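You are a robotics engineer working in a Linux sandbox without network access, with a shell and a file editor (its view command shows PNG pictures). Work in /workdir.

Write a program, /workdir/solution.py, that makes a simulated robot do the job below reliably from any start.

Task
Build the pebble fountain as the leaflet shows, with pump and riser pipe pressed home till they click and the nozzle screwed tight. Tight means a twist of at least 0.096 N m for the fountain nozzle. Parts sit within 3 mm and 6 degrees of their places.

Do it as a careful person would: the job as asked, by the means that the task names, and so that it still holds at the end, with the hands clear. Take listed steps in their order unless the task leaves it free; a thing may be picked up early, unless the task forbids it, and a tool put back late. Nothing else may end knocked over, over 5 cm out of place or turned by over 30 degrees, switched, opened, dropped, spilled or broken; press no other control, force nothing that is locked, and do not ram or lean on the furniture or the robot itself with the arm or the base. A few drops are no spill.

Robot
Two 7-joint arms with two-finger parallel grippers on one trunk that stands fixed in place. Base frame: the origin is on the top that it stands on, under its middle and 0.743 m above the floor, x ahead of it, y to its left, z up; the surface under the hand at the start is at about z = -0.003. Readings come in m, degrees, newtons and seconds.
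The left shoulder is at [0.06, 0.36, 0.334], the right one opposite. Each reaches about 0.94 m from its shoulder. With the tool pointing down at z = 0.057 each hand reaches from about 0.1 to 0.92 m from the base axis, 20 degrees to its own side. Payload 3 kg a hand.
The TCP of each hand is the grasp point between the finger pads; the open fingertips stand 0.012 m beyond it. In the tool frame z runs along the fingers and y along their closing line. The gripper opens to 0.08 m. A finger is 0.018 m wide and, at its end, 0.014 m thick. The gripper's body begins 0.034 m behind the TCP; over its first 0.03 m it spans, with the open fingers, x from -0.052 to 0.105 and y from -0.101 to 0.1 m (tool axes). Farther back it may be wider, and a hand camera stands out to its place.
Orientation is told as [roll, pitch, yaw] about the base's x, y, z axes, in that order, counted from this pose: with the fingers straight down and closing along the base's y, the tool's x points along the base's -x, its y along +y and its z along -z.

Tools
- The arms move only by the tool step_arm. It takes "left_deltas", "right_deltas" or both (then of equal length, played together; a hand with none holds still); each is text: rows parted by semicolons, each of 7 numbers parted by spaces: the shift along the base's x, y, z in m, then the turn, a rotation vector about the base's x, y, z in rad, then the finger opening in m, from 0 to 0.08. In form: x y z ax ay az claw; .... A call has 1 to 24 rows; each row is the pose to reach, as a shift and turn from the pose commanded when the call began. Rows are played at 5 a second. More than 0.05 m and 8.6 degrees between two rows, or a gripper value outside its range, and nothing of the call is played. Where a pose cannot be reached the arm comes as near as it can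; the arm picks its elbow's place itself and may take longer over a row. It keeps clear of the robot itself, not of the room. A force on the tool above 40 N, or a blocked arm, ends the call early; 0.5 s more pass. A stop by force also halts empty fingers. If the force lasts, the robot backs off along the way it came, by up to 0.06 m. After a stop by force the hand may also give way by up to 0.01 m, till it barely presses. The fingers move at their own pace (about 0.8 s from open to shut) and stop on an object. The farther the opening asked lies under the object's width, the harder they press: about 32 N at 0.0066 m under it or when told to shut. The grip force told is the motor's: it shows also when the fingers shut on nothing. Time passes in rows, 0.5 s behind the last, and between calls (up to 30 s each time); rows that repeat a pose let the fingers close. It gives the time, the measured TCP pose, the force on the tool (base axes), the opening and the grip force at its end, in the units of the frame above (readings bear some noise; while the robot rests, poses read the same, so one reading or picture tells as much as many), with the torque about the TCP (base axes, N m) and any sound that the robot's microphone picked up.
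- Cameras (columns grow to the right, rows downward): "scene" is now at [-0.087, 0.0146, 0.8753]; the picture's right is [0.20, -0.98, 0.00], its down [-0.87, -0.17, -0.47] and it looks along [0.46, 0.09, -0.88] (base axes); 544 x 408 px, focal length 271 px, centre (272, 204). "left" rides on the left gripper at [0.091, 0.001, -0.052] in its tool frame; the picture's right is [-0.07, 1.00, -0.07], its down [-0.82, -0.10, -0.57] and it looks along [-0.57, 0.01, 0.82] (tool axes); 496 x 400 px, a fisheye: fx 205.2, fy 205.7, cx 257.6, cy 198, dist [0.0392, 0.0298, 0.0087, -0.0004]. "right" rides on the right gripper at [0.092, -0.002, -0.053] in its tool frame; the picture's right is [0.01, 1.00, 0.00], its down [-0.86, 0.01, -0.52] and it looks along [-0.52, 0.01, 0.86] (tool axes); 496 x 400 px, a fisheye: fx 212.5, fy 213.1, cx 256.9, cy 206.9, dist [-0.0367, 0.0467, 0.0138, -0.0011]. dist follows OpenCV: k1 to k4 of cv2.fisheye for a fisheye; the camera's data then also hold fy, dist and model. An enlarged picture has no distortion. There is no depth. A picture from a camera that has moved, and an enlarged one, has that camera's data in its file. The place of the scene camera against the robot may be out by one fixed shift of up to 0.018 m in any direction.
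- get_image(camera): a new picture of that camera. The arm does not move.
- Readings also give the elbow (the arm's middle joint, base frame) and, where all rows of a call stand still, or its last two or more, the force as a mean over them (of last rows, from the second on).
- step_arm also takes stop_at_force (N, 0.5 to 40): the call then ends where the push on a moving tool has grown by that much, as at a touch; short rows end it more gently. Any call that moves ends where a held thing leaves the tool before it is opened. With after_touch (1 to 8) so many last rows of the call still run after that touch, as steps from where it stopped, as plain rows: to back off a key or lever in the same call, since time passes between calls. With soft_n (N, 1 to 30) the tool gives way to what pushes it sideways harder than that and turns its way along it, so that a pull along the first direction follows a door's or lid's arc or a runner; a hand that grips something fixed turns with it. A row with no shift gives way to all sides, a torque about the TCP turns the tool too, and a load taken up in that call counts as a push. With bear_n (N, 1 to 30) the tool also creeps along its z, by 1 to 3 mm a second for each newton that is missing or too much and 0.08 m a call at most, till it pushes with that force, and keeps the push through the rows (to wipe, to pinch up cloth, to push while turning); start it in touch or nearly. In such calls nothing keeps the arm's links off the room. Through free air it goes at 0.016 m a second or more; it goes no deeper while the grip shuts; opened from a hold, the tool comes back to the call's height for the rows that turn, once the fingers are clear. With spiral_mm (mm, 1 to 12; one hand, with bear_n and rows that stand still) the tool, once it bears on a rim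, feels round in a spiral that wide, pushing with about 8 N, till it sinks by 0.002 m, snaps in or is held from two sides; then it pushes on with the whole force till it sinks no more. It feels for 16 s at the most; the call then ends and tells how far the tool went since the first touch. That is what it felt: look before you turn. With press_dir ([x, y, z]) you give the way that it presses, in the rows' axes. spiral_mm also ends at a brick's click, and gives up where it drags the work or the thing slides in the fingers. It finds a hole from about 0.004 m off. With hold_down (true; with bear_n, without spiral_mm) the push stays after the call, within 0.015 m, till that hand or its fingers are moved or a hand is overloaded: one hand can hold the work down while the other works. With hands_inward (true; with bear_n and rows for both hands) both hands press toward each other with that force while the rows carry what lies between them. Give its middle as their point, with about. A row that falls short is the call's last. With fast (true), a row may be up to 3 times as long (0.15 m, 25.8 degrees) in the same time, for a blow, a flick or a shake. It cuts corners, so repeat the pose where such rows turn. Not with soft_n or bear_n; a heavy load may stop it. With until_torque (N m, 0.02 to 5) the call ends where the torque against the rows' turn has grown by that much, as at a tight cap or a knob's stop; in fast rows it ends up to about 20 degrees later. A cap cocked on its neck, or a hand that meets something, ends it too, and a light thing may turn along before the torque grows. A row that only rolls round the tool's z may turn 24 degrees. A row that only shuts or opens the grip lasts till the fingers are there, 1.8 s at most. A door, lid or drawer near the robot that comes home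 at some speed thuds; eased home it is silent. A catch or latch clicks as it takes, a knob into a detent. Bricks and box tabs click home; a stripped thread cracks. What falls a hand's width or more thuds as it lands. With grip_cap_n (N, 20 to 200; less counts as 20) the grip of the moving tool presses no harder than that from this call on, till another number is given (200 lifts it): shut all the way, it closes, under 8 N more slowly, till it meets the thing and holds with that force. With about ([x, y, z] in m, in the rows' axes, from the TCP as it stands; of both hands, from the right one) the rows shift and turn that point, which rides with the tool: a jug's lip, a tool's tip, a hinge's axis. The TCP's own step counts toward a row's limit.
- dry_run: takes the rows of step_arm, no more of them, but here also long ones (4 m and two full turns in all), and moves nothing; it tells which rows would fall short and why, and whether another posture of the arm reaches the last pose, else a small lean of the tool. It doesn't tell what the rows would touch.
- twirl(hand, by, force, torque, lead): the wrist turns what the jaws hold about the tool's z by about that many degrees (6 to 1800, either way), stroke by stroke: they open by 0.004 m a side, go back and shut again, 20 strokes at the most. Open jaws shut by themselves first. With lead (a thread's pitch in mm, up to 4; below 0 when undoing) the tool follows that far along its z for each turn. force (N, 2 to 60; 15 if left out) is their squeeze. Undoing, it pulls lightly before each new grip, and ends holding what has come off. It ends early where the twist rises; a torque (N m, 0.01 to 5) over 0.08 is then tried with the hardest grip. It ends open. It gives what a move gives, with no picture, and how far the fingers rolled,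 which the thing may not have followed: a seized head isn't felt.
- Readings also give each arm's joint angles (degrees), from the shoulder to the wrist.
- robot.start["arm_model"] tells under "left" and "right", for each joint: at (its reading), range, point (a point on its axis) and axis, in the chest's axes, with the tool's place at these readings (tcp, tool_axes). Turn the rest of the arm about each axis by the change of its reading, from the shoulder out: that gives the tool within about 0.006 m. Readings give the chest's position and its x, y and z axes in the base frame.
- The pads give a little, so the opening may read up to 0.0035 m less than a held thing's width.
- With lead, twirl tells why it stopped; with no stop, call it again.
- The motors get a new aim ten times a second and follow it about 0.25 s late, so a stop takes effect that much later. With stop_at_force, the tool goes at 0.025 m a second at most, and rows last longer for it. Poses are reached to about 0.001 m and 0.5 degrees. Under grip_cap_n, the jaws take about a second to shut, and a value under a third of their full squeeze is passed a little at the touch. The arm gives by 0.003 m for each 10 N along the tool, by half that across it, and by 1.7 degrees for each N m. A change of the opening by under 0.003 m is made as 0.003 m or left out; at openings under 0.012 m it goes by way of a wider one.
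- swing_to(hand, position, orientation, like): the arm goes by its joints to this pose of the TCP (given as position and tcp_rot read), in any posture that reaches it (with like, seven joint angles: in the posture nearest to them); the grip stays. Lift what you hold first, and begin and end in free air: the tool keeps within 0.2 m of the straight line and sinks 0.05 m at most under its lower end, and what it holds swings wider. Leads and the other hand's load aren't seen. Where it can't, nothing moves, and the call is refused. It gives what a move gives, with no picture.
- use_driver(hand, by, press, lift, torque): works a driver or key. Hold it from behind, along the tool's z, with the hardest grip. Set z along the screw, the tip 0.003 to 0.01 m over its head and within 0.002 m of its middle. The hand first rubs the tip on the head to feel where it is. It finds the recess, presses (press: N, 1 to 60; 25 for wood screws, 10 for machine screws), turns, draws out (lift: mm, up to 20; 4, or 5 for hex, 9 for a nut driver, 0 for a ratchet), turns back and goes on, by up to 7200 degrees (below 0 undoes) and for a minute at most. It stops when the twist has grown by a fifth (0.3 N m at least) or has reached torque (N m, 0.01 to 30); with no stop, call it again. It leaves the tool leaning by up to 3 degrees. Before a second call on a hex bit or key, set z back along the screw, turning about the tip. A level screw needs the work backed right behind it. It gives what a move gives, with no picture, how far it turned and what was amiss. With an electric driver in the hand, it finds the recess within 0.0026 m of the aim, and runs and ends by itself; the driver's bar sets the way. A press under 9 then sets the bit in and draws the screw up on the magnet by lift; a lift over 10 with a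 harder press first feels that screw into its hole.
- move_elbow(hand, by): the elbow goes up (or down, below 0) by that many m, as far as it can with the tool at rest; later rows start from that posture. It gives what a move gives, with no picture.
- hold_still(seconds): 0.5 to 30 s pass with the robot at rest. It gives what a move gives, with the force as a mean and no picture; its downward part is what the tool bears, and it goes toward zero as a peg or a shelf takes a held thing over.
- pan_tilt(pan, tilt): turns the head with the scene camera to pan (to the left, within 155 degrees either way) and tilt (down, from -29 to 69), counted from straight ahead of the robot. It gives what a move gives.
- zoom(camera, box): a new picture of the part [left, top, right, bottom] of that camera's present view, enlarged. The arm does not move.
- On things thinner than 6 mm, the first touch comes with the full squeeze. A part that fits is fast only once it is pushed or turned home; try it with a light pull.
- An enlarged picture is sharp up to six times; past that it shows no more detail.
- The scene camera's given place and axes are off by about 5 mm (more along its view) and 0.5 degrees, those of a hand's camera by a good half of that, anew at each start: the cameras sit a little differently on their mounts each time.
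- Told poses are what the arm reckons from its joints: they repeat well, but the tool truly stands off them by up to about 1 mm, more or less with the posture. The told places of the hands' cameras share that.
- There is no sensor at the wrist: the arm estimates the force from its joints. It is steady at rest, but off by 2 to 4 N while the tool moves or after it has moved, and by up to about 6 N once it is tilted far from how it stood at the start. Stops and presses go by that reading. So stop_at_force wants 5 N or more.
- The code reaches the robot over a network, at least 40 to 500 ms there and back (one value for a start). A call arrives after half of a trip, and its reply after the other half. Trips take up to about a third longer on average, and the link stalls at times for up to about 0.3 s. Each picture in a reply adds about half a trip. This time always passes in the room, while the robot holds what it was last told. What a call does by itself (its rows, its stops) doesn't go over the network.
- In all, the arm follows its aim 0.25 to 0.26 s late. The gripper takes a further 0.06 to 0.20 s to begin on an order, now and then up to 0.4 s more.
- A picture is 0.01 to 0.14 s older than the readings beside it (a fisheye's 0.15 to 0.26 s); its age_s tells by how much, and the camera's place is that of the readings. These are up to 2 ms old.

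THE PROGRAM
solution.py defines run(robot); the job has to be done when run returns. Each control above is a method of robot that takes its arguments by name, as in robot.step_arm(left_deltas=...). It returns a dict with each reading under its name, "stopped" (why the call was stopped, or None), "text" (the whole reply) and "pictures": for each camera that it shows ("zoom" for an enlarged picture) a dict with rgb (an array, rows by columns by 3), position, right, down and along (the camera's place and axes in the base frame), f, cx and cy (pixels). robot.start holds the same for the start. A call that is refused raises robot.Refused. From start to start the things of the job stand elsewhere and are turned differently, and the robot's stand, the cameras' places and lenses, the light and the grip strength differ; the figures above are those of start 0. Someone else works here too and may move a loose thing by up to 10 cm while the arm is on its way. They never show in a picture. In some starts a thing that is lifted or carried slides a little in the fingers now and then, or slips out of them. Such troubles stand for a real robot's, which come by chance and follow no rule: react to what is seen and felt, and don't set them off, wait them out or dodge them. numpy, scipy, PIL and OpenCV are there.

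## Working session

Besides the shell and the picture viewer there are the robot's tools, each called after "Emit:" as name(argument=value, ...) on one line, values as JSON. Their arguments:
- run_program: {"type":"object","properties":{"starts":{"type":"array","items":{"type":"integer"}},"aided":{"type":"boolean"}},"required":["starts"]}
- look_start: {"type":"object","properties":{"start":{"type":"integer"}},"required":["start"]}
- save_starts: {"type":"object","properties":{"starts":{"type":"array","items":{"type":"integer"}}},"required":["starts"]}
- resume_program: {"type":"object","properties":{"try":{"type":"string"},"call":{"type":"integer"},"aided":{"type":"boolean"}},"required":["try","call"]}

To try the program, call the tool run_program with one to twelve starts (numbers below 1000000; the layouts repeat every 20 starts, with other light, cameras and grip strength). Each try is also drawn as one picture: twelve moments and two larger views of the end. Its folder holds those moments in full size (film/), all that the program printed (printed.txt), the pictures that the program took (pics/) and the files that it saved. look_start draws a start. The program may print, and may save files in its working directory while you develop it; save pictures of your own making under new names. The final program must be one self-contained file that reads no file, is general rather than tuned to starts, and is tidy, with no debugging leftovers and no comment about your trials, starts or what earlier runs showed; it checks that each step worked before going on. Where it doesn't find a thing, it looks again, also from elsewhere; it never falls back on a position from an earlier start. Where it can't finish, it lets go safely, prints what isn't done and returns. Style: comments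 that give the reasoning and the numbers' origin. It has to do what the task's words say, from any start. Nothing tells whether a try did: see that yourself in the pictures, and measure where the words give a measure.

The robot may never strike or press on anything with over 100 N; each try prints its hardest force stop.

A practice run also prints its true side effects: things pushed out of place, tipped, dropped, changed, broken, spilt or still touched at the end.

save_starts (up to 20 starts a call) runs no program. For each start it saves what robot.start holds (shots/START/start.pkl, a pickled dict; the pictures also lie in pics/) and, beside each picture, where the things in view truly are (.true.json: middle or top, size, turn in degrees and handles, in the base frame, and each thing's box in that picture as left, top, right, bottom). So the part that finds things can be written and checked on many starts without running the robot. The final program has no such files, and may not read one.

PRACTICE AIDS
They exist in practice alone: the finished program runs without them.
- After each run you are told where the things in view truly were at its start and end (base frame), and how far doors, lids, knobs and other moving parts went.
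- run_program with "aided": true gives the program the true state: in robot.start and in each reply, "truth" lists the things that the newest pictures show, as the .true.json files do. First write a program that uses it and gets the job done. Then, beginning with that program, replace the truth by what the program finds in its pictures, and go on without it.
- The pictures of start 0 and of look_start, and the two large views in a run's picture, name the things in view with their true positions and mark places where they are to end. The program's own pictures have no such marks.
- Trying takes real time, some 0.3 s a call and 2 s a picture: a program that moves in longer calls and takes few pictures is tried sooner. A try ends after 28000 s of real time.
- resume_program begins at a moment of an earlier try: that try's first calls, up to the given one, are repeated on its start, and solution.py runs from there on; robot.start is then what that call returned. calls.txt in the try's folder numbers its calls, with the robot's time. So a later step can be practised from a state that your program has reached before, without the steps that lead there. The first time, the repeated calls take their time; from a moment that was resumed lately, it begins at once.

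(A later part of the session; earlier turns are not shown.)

```bash
cd /workdir && wc -l src/*.py dev.py && cat build.sh
```

```text
   195 src/10_kin.py
    99 src/15_body.py
   101 src/20_cam.py
   176 src/30_fit.py
   121 src/40_parts.py
   202 src/50_find.py
   260 src/55_world.py
   332 src/60_plan.py
   211 src/70_arm.py
   540 src/80_job.py
    90 dev.py
  2327 total
#!/bin/sh
# build.sh final | build.sh ["python lines appended, e.g. RESUME=('029_start60',120);UNTIL=3;TRIES=1"]
cd /workdir
if [ "$1" = final ]; then cat src/*.py | grep -v '#DEV' > solution.py
else (echo "import os;os.environ['OPENBLAS_NUM_THREADS']='1'"; cat src/*.py dev.py; echo "$1") > solution.py; fi
python3 -c "compile(open('solution.py').read(),'s','exec')"
```

```bash
cd /workdir && cat src/80_job.py
```

```text
# ---------------------------------------------------------------- the job

TRIES = 6
TIGHT = (0.125, 0.125, 0.125, 0.125, 0.11, 0.1)  # N m, call by call; 0.096 is asked, and the pads slip at about 0.19
# Where to try next (mm in the tool's level axes) when a part meets the rim of its seat. The camera
# looks along x, so that is where it judges worst.
PECKS = ((0, 0), (0, 0), (1.2, 0), (-1.2, 0), (0, 1.2), (0, -1.2), (2.4, 0), (-2.4, 0))


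def surround(thing, margin):
    """Points round a thing, for an enlarged picture of it."""
    return (skin(thing.boxes(), 0.03)[:, None] + rectangle(margin, margin, 0)).reshape(-1, 3)


def easiest(stations, purpose):
    station = min(filter(None, stations), key=lambda station: station.strain, default=None)
    if not station:
        raise Trouble(f"there is no way to {purpose}")
    return station


def nearest_turn(seat, yaw):
    """The seat's pose, turned as near to `yaw` as the part's symmetry allows."""
    period = seat.kind.period
    return upright(seat.place, yaw + (wrap(yaw_of(seat.T) - yaw, period) if period else 0))


class Job:
    def __init__(self, robot):
        self.world = World()
        self.rig = Rig(robot, self.world)
        self.arms = self.rig.arms
        self.calibrated = False

    def planner(self, leave_out=None):
        # Until the cameras are calibrated, the map may be out by 0.03 m.
        return Planner(self.world, self.arms, leave_out, berth=0.01 if self.calibrated else 0.04)

    # ---- getting to know the table

    def park_arms(self):
        if self.world.basin:
            planner = self.planner()
            for arm in self.arms:
                arm.park(planner)
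            return
        # Before anything is known, they go straight up and back, over all that a table holds.
        for arm in self.arms:
            x, y, z = arm.tool[:3, 3]
            arm.glide(pose([min(x, 0.5), y, max(z, 0.42)], arm.tool[:3, :3]), step=0.04)
        for arm in self.arms:
            arm.swing(arm.q, PARKED)

    def scene_pictures(self, spots=()):
        """The head's view of the table, then enlarged pictures of some spots on it."""
        self.park_arms()
        self.rig.do("pan_tilt", pan=0, tilt=66)
        whole = self.rig.picture("scene")
        tiles = [self.rig.picture("scene", whole.frame(rectangle(0.26, 0.24, 0) + [x, y, 0])) for x, y in spots]
        return self.world.mark_ground("scene", [whole] + tiles, anew=True)

    def look_at(self, arm, planner, point, distance, lean, yaws=YAWS[::2]):
        """Point a hand's camera at something from about that far; tells whether it could."""
        back = pose(-apply(SIGHT @ arm.lens.bracket, distance * UP))
        stations = [planner.station(arm, pose(point, tool_axes(yaw, lean)) @ back, 0) for yaw in yaws]
        for station in sorted(filter(None, stations), key=lambda station: station.strain + 30 * station.rise)[:3]:
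            try:
                arm.visit(planner, station)
                return True
            except Trouble:
                continue
        return False

    def sight_fingertips(self, arm):
        """The fingertips tell how the camera is shifted on its mount, and how it is rolled."""
        pictures = [arm.picture(apply(arm.tool, slab(0.014, 0.012, -0.008, 0.018, y=y))) for y in (-0.043, 0.043)]
        found, steps = [], np.linspace(-0.009, 0.009, 7)
        for shift in sorted(product(steps, steps, steps[1::2]), key=np.linalg.norm):
            for picture in pictures:
                picture.screens = []
                picture.remount(pose(shift))
            fit = Fit(fingertips(arm.width), pictures, arm.tool, 1, doubt(mount=(3, 0, 0.4)), 2)
            found.append((fit.closeness, pictures[0].mount))
            if fit.closeness > 0.68:  # laid on the wrong edges, it reaches about 0.45
                break
        self.world.mounts[arm.hand] = max(found, key=first)[1]

    def calibrate(self, arm):
        """Views of the basin from all round give the camera's true aim, the table's height and the kit's size."""
        world, planner, fits = self.world, self.planner(), []
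        if not self.look_at(arm, planner, world.basin.place, 0.3, 35):
            raise Trouble(f"the {arm.hand} hand cannot look at the basin")
        self.sight_fingertips(arm)
        basin = world.spot_basin(world.mark_ground(arm.hand, [arm.picture()]), BASIN_SCALES)
        for view in range(4):
            yaws = 120 * view + np.arange(-30, 31, 15)
            if view == 0 or any(self.look_at(arm, planner, basin.place, *how, yaws) for how in ((0.22, 0), (0.27, 15))):
                pictures = [arm.picture(surround(basin, 0.015)), arm.picture(basin.place + circle(0.07, 0.015))]
                rough = Fit(BASIN.shape, pictures[:1], basin.T, basin.scale, doubt(10, 10, yaw=3), 8)
                fits.append(Fit(BASIN.shape + BAYS, pictures, rough.T, basin.scale, doubt(5, 5, 2, 2), 2))
                record(fits[-1], 'calibrate')  #DEV
        return world.reconcile(arm.hand, fits)

    def measure_basin(self):
        world, overview = self.world, self.scene_pictures()
        world.basin = world.spot_basin(overview, BASIN_SCALES)
        world.map_clutter(overview)
        a, b = (self.calibrate(arm) for arm in self.arms)
        if not np.allclose(a.T, b.T, atol=[0.02] * 3 + [0.006]):
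            raise Trouble("the two hands do not find the basin in the same place")
        world.basin = Thing(BASIN, upright((a.T + b.T)[:3, 3] / 2, yaw_of(a.T + b.T)), (a.scale + b.scale) / 2)

    def survey(self):
        """Look over the whole table, with the head and with each hand from two places that vary."""
        world = self.world
        if not self.calibrated:
            self.measure_basin()
        pictures = self.scene_pictures(product((0.17, 0.62), (-0.6, -0.2, 0.2, 0.6)))
        if not self.calibrated:
            world.line_up_scene(pictures)
            self.calibrated = True
        planner = self.planner()
        for spot in [(0.45, -0.2), (0.3, -0.58), (0.45, 0.2), (0.3, 0.58)] + 2 * world.hemmed_in:
            arm = self.arms[int(spot[1] < 0)]
            below = np.r_[spot + self.rig.random.uniform(-0.05, 0.05, 2), 0]
            if self.look_at(arm, planner, below, 0.5, 35):
                views = [arm.picture(), arm.picture(below + circle(0.25, 0))]
                pictures += world.mark_ground(arm.hand, views, anew=True)
        world.take_stock(pictures)

    def check_neighbours(self, arm):
        """Bare mat where a thing near the hand should be means that the map is out of date."""
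        picture = self.world.mark_ground(arm.hand, [arm.picture()])[0]
        for thing in self.world.loose + [self.world.basin]:
            body = thing.solids()[0]
            core = (body + body.mean(0)) / 2
            if np.linalg.norm(thing.place - arm.tool[:3, 3]) < 0.3:
                if np.mean(picture.marked(core, picture.bare) & picture.shows(core)) > 0.5:
                    raise Trouble(f"the {thing.kind.name} is no longer where it was")

    # ---- taking a part

    def plan(self, seat, parts):
        """The best next move toward filling a seat with one of these parts."""
        planners, moves = [self.planner(leave_out=part) for part in parts], []
        for way in (Planner.fitting, Planner.staging, Planner.dragging):
            if not any(move.cost < 2 * EASY for move in moves):
                moves += filter(None, (way(planner, part, seat) for planner, part in zip(planners, parts)))
        if moves:
            return min(moves, key=lambda move: move.cost + 10 * (move.part.quality < SURE))
        self.world.mistaken, self.world.hemmed_in = [], [part.place[:2] for part in parts[:1]]
        self.world.fallen.add(seat.kind)
        raise Trouble(f"no {seat.kind.name} " + ("can be reached" if parts else "is to be seen"))

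    def examine(self, arm, part):
        """Settle from close by that the part is what it seemed, and just how it lies."""
        world, whole, fits = self.world, part.kind.whole, []
        picture = arm.picture(surround(part, 0.015), [world.basin] + world.built())
        for kind in [whole] + whole.sides * (whole in world.fallen) + LOOK_ALIKES.get(whole, []):
            turned, propped = bool(kind.period), kind in PIPE.sides  # a fallen pipe may lie across the board's edge
            turns = turned * (8 if kind is part.kind else 90)
            guesses = [match_near(kind.shape, part.at(shifted(part.T, up * UP)), picture, 12, turns)
                       for up in (0, 0.005, -0.005)[:1 + 2 * propped]]
            guesses += [guesses[0] @ upright([0, 0, 0], 90)] * (kind in FILTER.sides)  # its face is nearly square
            sigma = doubt(3, 0.5 + 4 * propped, 3 * propped, 3 * turned)
            fit = best_fit(kind, [picture], guesses, part.scale, sigma, 2)
            fits.append((fit.closeness, fit, kind))
        if len(fits) > 2: print('  in kinds', np.round([f[0] for f in fits], 2), np.round(fit.T[2, 0], 3), file=LOG)  #DEV
        _, fit, kind = max(fits, key=first)
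        record(fit, 'examine%d' % ([kind.whole] + kind.whole.sides).index(kind))  #DEV
        if fit.support < 0.4 or kind.whole is not whole:
            world.mistaken.append(part)
            raise Trouble(f"the {whole.name} is not where it seemed to be")
        height = max(fit.T[2, 3], world.table) if kind in PIPE.sides else part.place[2]
        part.kind, part.T, part.quality = kind, pose([*fit.T[:2, 3], height], fit.T[:3, :3]), CLOSE_UP

    def take(self, arm, part, grip):
        """Come down on a part, shut the fingers, see how it lies between them, and lift it."""
        kind = part.kind
        arm.opening = opening_for(part, grip)
        arm.move(shifted(grip, arm.above(grip) * UP))
        arm.move(shifted(grip, (part.top - tips_height(grip) + 0.012) * UP))
        if not arm.glide(grip, 0.003, stop_at_force=TOUCH) and arm.above(grip) > 0.003:
            arm.failures.append(grip)
            raise Trouble(f"the fingers met something beside the {kind.name}")
        arm.jaws(0)
        narrowest = np.ptp(kind.solids[kind in (PIPE, DECK)][:, :2], axis=0).min() * part.scale / 1000
        if not narrowest - 0.004 < arm.width < width_across(part, grip) + 0.002:
            arm.jaws(opening_for(part, grip))
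            self.world.mistaken.append(part)
            raise Trouble(f"the fingers did not close on the {kind.name}")
        picture = arm.picture(surround(part, 0.006))
        guesses = [part.T, match_near(kind.shape, part, picture, 3)]  # the jaws have centred it
        sigma = doubt(2, 0.8, kind.whole is PIPE, 2 * bool(kind.period), size=0.4)
        fit = closest(Fit(kind.shape, [picture], T, part.scale, sigma, 2) for T in guesses)
        record(fit, 'take')  #DEV
        arm.held = Thing(kind, inverse(arm.tool) @ fit.T, fit.scale)
        self.world.loose.remove(part)
        arm.rise(0.04)

    def drag(self, arm, part, tool, by):
        """Rest the shut fingers on a part and slide it along; they grip it better than the mat does."""
        arm.jaws(0)
        self.feel_down(arm, tool, 0.006, -0.004)
        arm.glide(shifted(arm.tool, -BEARING * UP))
        arm.glide(shifted(arm.tool, by - BEARING * UP), 0.004, stop_at_force=2.5 * TOUCH)
        arm.rise(0.04)
        part.T, part.quality = shifted(part.T, by), JUST_MOVED

    def check_hold(self, arm):
        """See how the part lies in the fingers now: it may have slid down, and a long one may have swung."""
        part, kind = arm.part(arm.tool), arm.held.kind
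        picture, turned, long = arm.picture(surround(part, 0.01)), bool(kind.period), kind is PIPE or kind.radius > 30
        fit = Fit(kind.shape, [picture], part.T, part.scale, doubt(1, 0.3, kind is PIPE, turned), 1)
        swung = [arm.tool @ pose(rotation=turn([0, 1, 0], angle)) @ arm.held.T for angle in (-7, 7) if long]
        sigma, slides = doubt(2, 2, 2 * long, 2 * turned), np.arange(0, part.top - tips_height(arm.tool), 0.004)[:9]
        slid = closest(Fit(kind.shape, [picture], shifted(T, -down * UP), part.scale, sigma, 2)
                       for T in [part.T] + swung for down in slides)
        if slid.closeness > fit.closeness + 0.08:  # its further freedoms alone gain up to that
            fit = slid
        print(f"  hold {kind.name}: sup {fit.support:.2f} clo {fit.closeness:.2f} slid {fit is slid} {slid.closeness:.2f} by {1000 * (fit.T - part.T)[:3, 3]} {np.degrees(rotvec(fit.T[:3, :3] @ part.T[:3, :3].T))}", file=LOG); record(fit, 'hold')  #DEV
        if fit.support < 0.25:
            raise Trouble(f"the {kind.name} has shifted in the fingers")
        arm.held.T = inverse(arm.tool) @ fit.T

    def feel_down(self, arm, home, depth, end):
        """Go down to `end` above a pose, most slowly from `depth` on; returns how far above it the hand got.

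        The joints stick a little, so it goes in legs, each of which takes out the last one's error."""
        arm.move(shifted(home, arm.above(home) * UP))
        for height, step in ((depth + 0.01, 0.005), (depth + 0.003, 0.004), (max(end, depth - 0.014), CREEP),
                             (end + 0.004, 0.004), (end, CREEP)):
            if height < arm.above(home) - 0.0007:
                if not arm.glide(shifted(home, height * UP), step, stop_at_force=TOUCH):
                    break
        return arm.above(home)

    def let_go(self, arm):
        part = arm.part(arm.tool)
        arm.held = None
        arm.jaws(min(WIDEST, max(arm.width + 2 * PLAY, 0.028)))
        return part

    def lay_down(self, arm, wanted=()):
        """Set the held part on the table: in one of the wanted poses, or else wherever there is room."""
        planner, opening, load = self.planner(), arm.width + 2 * PLAY, arm.load

        def stations(goals):
            found = (planner.delivery(arm, T @ inverse(arm.held.T), opening, load, MOST_FALL + 0.004) for T in goals)
            return list(islice(filter(None, found), 12))

        anywhere = (upright(spot, yaw) for spot in planner.free_spots(arm.held) for yaw in YAWS[::2])
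        station = easiest(stations(wanted) or stations(anywhere), f"put the {arm.held.kind.name} down")
        arm.visit(planner, station)
        arm.move(shifted(station.tool, 0.045 * UP))
        self.feel_down(arm, station.tool, 0.006, -0.002)
        part = self.let_go(arm)
        self.world.loose.append(Thing(part.kind, upright([*part.place[:2], self.world.table], yaw_of(part.T)),
                                      self.world.scale, JUST_MOVED))
        arm.rise(0.05)

    # ---- fitting it

    def landmark(self, seat):
        """The thing that a part goes onto, its edges that show where, and the mouth of the seat."""
        world = self.world
        under = [thing for thing in world.built() if np.linalg.norm((thing.place - seat.place)[:2]) < 0.01]
        if under:
            thing = max(under, key=lambda thing: thing.top)
            return thing, PIPE_TIP if thing.kind is PIPE else thing.kind.shape, thing.top
        if seat.kind is CUP:
            return seat, CUP_RING, seat.place[2] + SHALLOW[CUP][0]
        return world.basin, BAYS, seat.place[2] + 0.008

    def measure_seat(self, arm, planner, seat):
        """Where the seat is for this hand: seen past the held part from two sides, in the posture that will fit it."""
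        basin, (thing, shape, mouth) = self.world.basin, self.landmark(seat)
        others = [other for other in self.world.built() if other.top > mouth + 0.001]
        walls = [basin.T @ pose(rotation=basin.scale * np.eye(3)) @ B for B in WALLS]
        above = shifted(nearest_turn(seat, yaw_of(arm.part(arm.tool).T)) @ inverse(arm.held.T),
                        (planner.limits(seat)["clearance"] + 0.015) * UP)
        spot = np.r_[seat.place[:2], mouth]
        views = []
        # The deck fits the basin to half a degree, so it is moved aside till the basin's rim shows as well.
        radii = (0.12, 0.14) if seat.kind is DECK else (0.03, 0.045, 0.06, 0.08, 0.1)
        for offset in np.concatenate([circle(radius, 0, 12) for radius in radii]):
            tool = shifted(above, offset)
            view = arm.view_from(tool)
            view.screens += walls + [B for other in others + [arm.part(tool)] for B in other.boxes()]
            shown = view.shows(spot + circle(0.012 if thing.kind is PIPE else 0.028, 0, 24)).mean()
            if planner.can_sidestep(arm, above, offset):
                views.append((shown - 3 * np.linalg.norm(offset), offset))
        pair = max(combinations(views, 2), default=[(0, 0 * UP)],
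                   key=lambda pair: pair[0][0] + pair[1][0] + min(0.6, 10 * np.linalg.norm(pair[0][1] - pair[1][1])))
        pictures, wide = [], []
        arm.move(above)
        for _, offset in pair:
            arm.move(shifted(above, offset))
            radius = {PIPE: 0.02, BASIN: 0.06}.get(thing.kind, 0.04)
            pictures.append(arm.picture(spot + circle(radius, 0), others + [arm.part(arm.tool)]))
            pictures[-1].screens += walls
            if seat.kind is DECK or offset is pair[-1][1]:
                wide.append(arm.picture(surround(basin, 0.01), self.world.built() + [arm.part(arm.tool)]))
        whole = Fit(BASIN.shape, wide, basin.T, basin.scale, doubt(2, 1, yaw=1), 2)
        record(whole, 'whole')  #DEV
        guesses = [thing.T] + [match_near(shape, thing, picture, 6) for picture in pictures]
        sigma = doubt(across=3, height=1, yaw=2 * (thing.kind is BASIN))
        fit = closest(Fit(shape, pictures, T, thing.scale, sigma, 1.5) for T in guesses)
        record(fit, 'seat')  #DEV
        if fit.support < 0.3 or whole.seen > 0.3 and whole.support < 0.4:
            raise Trouble(f"the seat of the {seat.kind.name} is not where it was")
        correction = fit.T @ inverse(thing.T)
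        turned = whole.moved[5] * (seat.kind is DECK)
        return seat.at(correction @ seat.T @ upright([0, 0, 0], turned)), apply(correction, spot)[2]

    def insert(self, arm, seat):
        """Bring the held part down into its seat, or onto the pipe as far as the hand can follow."""
        kind, planner, opening = seat.kind, self.planner(), arm.width + 2 * PLAY
        limits = planner.limits(seat)
        limits["most_drop"] += 0.004
        arm.visit(planner, easiest((planner.delivery(arm, T @ inverse(arm.held.T), opening, arm.load, **limits)
                                    for T in equivalents(seat)), f"fit the {kind.name} as it is held"))
        for peck in PECKS:
            self.check_hold(arm)
            found, mouth = self.measure_seat(arm, planner, seat)
            yaw = yaw_of(arm.part(arm.tool).T)
            home = nearest_turn(found, yaw) @ inverse(arm.held.T)
            home = shifted(home, turn(UP, yaw_of(home)) @ [*peck, 0] / 1000)
            depth, short = mouth - found.place[2], 0.0
            if kind in SHALLOW:
                # It enters by less than the cameras can tell, so it first feels the mouth's height beside the seat.
                sink, aside = SHALLOW[kind]
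                felt = self.feel_down(arm, shifted(home, aside * home[:3, 1]), depth, depth - 0.005)
                depth = np.clip(felt, depth - 0.003, depth + 0.003)
                short = depth - sink
                arm.rise(0.012)
            elif kind.drop:
                short = planner.lift_needed(nearest_turn(seat, yaw) @ inverse(arm.held.T), opening)
            left = self.feel_down(arm, home, depth, short - 0.0015 * (not kind.drop))
            print(f"  in {kind.name}: left {1000 * left:.1f} short {1000 * short:.1f} depth {1000 * depth:.1f} off {1000 * (found.place - seat.place)} {wrap(yaw_of(found.T) - yaw_of(seat.T)):.2f} err {1000 * (arm.tool - home)[:2, 3]} {np.degrees(rotvec(arm.tool[:3, :3] @ home[:3, :3].T))}", file=LOG)  #DEV
            if left < short + min(0.004, 0.55 * (depth - short)):
                return
            arm.rise(max(0, limits["clearance"] - left) + 0.02)
        raise Trouble(f"the {kind.name} does not go into its seat")

    def press_home(self, arm, seat, clicks_before):
        """Push fits take up to 25 N. That is about all the pads can hold, so last they bear on the part's shoulder."""
        for k, force in enumerate((18, 30, 33, 33)):
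            if self.rig.clicks > clicks_before:
                break
            if k == 2:
                self.let_go(arm)
                arm.rise(seat.solids()[-1][:, 2].min() + 0.004 - tips_height(arm.tool))
                arm.jaws(0)
                arm.held = seat.at(inverse(arm.tool) @ seat.T)
            arm.push(force)
        if self.rig.clicks == clicks_before:
            raise Trouble(f"the {seat.kind.name} did not click")

    def fetch(self, seat):
        """Get a part for the seat into a hand that can fit it; returns that arm."""
        parts = [part for part in self.world.loose if part.kind.whole is seat.kind]
        for _ in range(12):
            move = self.plan(seat, parts)
            arm, part, planner, grip = move.take.arm, move.part, self.planner(leave_out=move.part), move.take.tool
            parts, expected = [part], copy(part)
            if part.quality < CLOSE_UP or not np.allclose(arm.tool[:2], grip[:2], atol=[0.15] * 3 + [0.025]):
                arm.opening = WIDEST
                arm.visit(self.planner(), move.take)
                self.check_neighbours(arm)
                arm.move(shifted(grip, max(HOVER, planner.lift_needed(grip, WIDEST) + 0.02) * UP))
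                self.examine(arm, part)
            # A plan holds if it was made after a close look, which this one bears out.
            if expected.quality == CLOSE_UP and np.allclose(part.T, expected.T, atol=[0.05] * 3 + [0.005]):
                grip = part.T @ inverse(expected.T) @ grip
                if move.dragged:
                    self.drag(arm, part, grip, move.goal.place - expected.place)
                    continue
                self.take(arm, part, grip)
                if not move.goal.kind.tipped:
                    arm.held = arm.held.whole
                if move.goal is seat:
                    return arm
                self.lay_down(arm, equivalents(move.goal))
                parts = self.world.loose[-1:]
        raise Trouble(f"no hand gets a good hold of the {seat.kind.name}")

    def fill(self, seat):
        """Put in the part of one step."""
        arm = self.fetch(seat)
        clicks = self.rig.clicks
        self.insert(arm, seat)
        if seat.kind in (PUMP, PIPE):
            self.press_home(arm, seat, clicks)
        self.let_go(arm)
        self.world.done += 1
        arm.rise(0.05)

    # ---- finishing a step

    def tighten(self, seat):
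        """Screw the nozzle down from above until the twist is reached."""
        planner, pipe = self.planner(), self.world.fitted(PIPE)
        nozzle = seat.at(upright([*seat.place[:2], pipe.top - SHALLOW[NOZZLE][0]]))
        station = easiest((planner.station(arm, grip_on(nozzle, yaw, 0), 0.03) for arm in self.arms for yaw in YAWS),
                          "turn the nozzle")
        arm = station.arm
        arm.opening = opening_for(nozzle, station.tool)
        arm.visit(planner, station)
        picture = arm.picture(surround(nozzle, 0.015))
        guesses = [match_near(NOZZLE.shape, thing, picture, 6) for thing in (nozzle, seat)]
        fit = best_fit(NOZZLE, [picture], guesses, nozzle.scale, doubt(3, 1), 2)
        record(fit, 'tighten')  #DEV
        if fit.support < 0.3:
            self.world.take_back()
            raise Trouble("the nozzle did not stay on the pipe")
        grip = shifted(station.tool, fit.T[:3, 3] - nozzle.place)
        self.feel_down(arm, grip, 0.003, 0)
        for torque in TIGHT:
            stopped = self.rig.do("twirl", hand=arm.hand, by=720, force=20, torque=torque, lead=NOZZLE_PITCH)
            if stopped:
                break
        arm.opening, sunk = arm.width, -arm.above(station.tool)
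        arm.rise(0.04)
        if "torque asked" not in str(stopped) or sunk < 0.003:
            raise Trouble(f"the nozzle is not tight: {stopped}")

    def measure_turn(self, seat):
        """How far a part on the pipe is turned from its seat, seen from straight above together with the basin."""
        basin, planner = self.world.basin, self.planner()
        for arm in sorted(self.arms, key=lambda arm: np.linalg.norm(arm.tool[:3, 3] - seat.place)):
            if self.look_at(arm, planner, seat.place, 0.3, 35):
                picture = arm.picture(surround(basin, 0.01), [self.world.fitted(PIPE)])
                base = Fit(BASIN.shape, [picture], basin.T, basin.scale, doubt(2, 2, yaw=1), 3).T
                seat = seat.at(base @ inverse(basin.T) @ seat.T)
                if seat.kind is not DECK:
                    picture = arm.picture(surround(seat, 0.02), [self.world.fitted(PIPE)])
                guesses = [match_near(seat.kind.shape, seat.at(shifted(seat.T, up * UP)), picture, 2, turned)
                           for up, turned in ((0, 0), (0, 40), (0.01, 4))]
                fit = closest(Fit(seat.kind.shape, [picture], T, seat.scale, doubt(2, 3, yaw=3), 2) for T in guesses)
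                record(fit, 'lie'); print(f"  in lie {1000 * (fit.T - seat.T)[:3, 3]} {wrap(yaw_of(fit.T) - yaw_of(seat.T), 360):.2f}", file=LOG)  #DEV
                if fit.support > 0.3:
                    return wrap(yaw_of(fit.T) - yaw_of(seat.T))
        raise Trouble(f"the {seat.kind.name} is not to be seen on the pipe")

    def touch(self, seat, askew, end):
        """Rest the shut fingers on one end of a part on the pipe; returns the arm, and how much too high the end is."""
        planner = self.planner()
        length, _, height = seat.kind.solids[0].max(0) * seat.scale / 1000
        spot = apply(seat.T @ upright([0, 0, 0], askew), [0.72 * end * length, 0, height])
        station = easiest(planner.touches(spot, circle(0.005, 0, 6)), f"touch the {seat.kind.name}")
        station.arm.opening = 0
        station.arm.visit(planner, station)
        return station.arm, self.feel_down(station.arm, station.tool, 0.01, -0.005)

    def drag_round(self, arm, centre, angles):
        """Lead the resting fingers round the pipe, through some angles, at half a degree a row."""
        resting = inverse(pose(centre)) @ shifted(arm.tool, -BEARING * UP)
        legs = [np.linspace(a, b, 2 + int(2 * abs(b - a))) for a, b in zip([0] + angles, angles)]
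        arm.follow([upright(centre, angle) @ resting for angle in np.concatenate(legs)])

    def true_up(self, seat):
        """Turn a pebble back if it has swung round on its way down the pipe."""
        for end in (1, -1, 1, -1):
            askew = self.measure_turn(seat)
            if abs(askew) < 3:
                return
            arm, _ = self.touch(seat, askew, end)
            self.drag_round(arm, seat.place, [-askew - np.sign(askew)])  # the arm gives by about a degree's worth
            arm.rise(0.04)
        raise Trouble(f"the {seat.kind.name} does not point the right way")

    def settle(self, deck):
        """The deck mostly lands on the basin's rim, 10 mm too high. Turned to and fro, it drops in."""
        ends_down = 0
        for end in (1, -1) * 4:
            askew = 0 if ends_down else self.measure_turn(deck)
            arm, high = self.touch(deck, askew, end)
            print(f"  in settle {1000 * high:.1f}", file=LOG)  #DEV
            ends_down = ends_down + 1 if high < 0.004 else 0
            if not ends_down:
                self.drag_round(arm, deck.place, [angle - askew for angle in (3, -3, 0)])
            arm.rise(0.04)
            if ends_down == 2:
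                return
        raise Trouble("the deck does not sink into the basin")

    def finish(self, seat):
        if seat.kind is NOZZLE:
            self.tighten(seat)
        elif seat.kind is DECK:
            self.settle(seat)
        elif seat.kind.period == 360:
            self.true_up(seat)

    # ---- all of it

    def free_hands(self):
        for arm in self.arms:
            if arm.held:
                self.world.fallen.add(arm.held.kind.whole)
                self.lay_down(arm)

    def build(self):
        """Go through the steps. After any trouble, look over the whole table again."""
        world, surveyed, tries = self.world, False, 0
        while world.checked < len(STEPS) and tries < TRIES:
            try:
                if not surveyed:
                    self.free_hands()
                    self.survey()
                    surveyed = True
                seat = world.seated(STEPS[world.checked])
                if world.done == world.checked:
                    self.fill(seat)
                self.finish(seat)
                world.checked, world.hemmed_in, tries = world.done, [], 0
            except Trouble as trouble:
                print(trouble)
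                print('!!', trouble, file=LOG)  #DEV
                surveyed, tries = False, tries + 1

    def stand_clear(self):
        for arm, _ in product(self.arms, range(3)):
            try:
                self.free_hands()
                arm.park(self.planner())
            except Trouble as trouble:
                print(trouble)


def run(robot):
    job = Job(robot)
    job.build()
    if job.world.basin:
        job.stand_clear()
    undone = [step[0].name for step in STEPS[job.world.checked:]]
    print("Not done: " + ", ".join(undone) if undone else "The fountain is built.")
```

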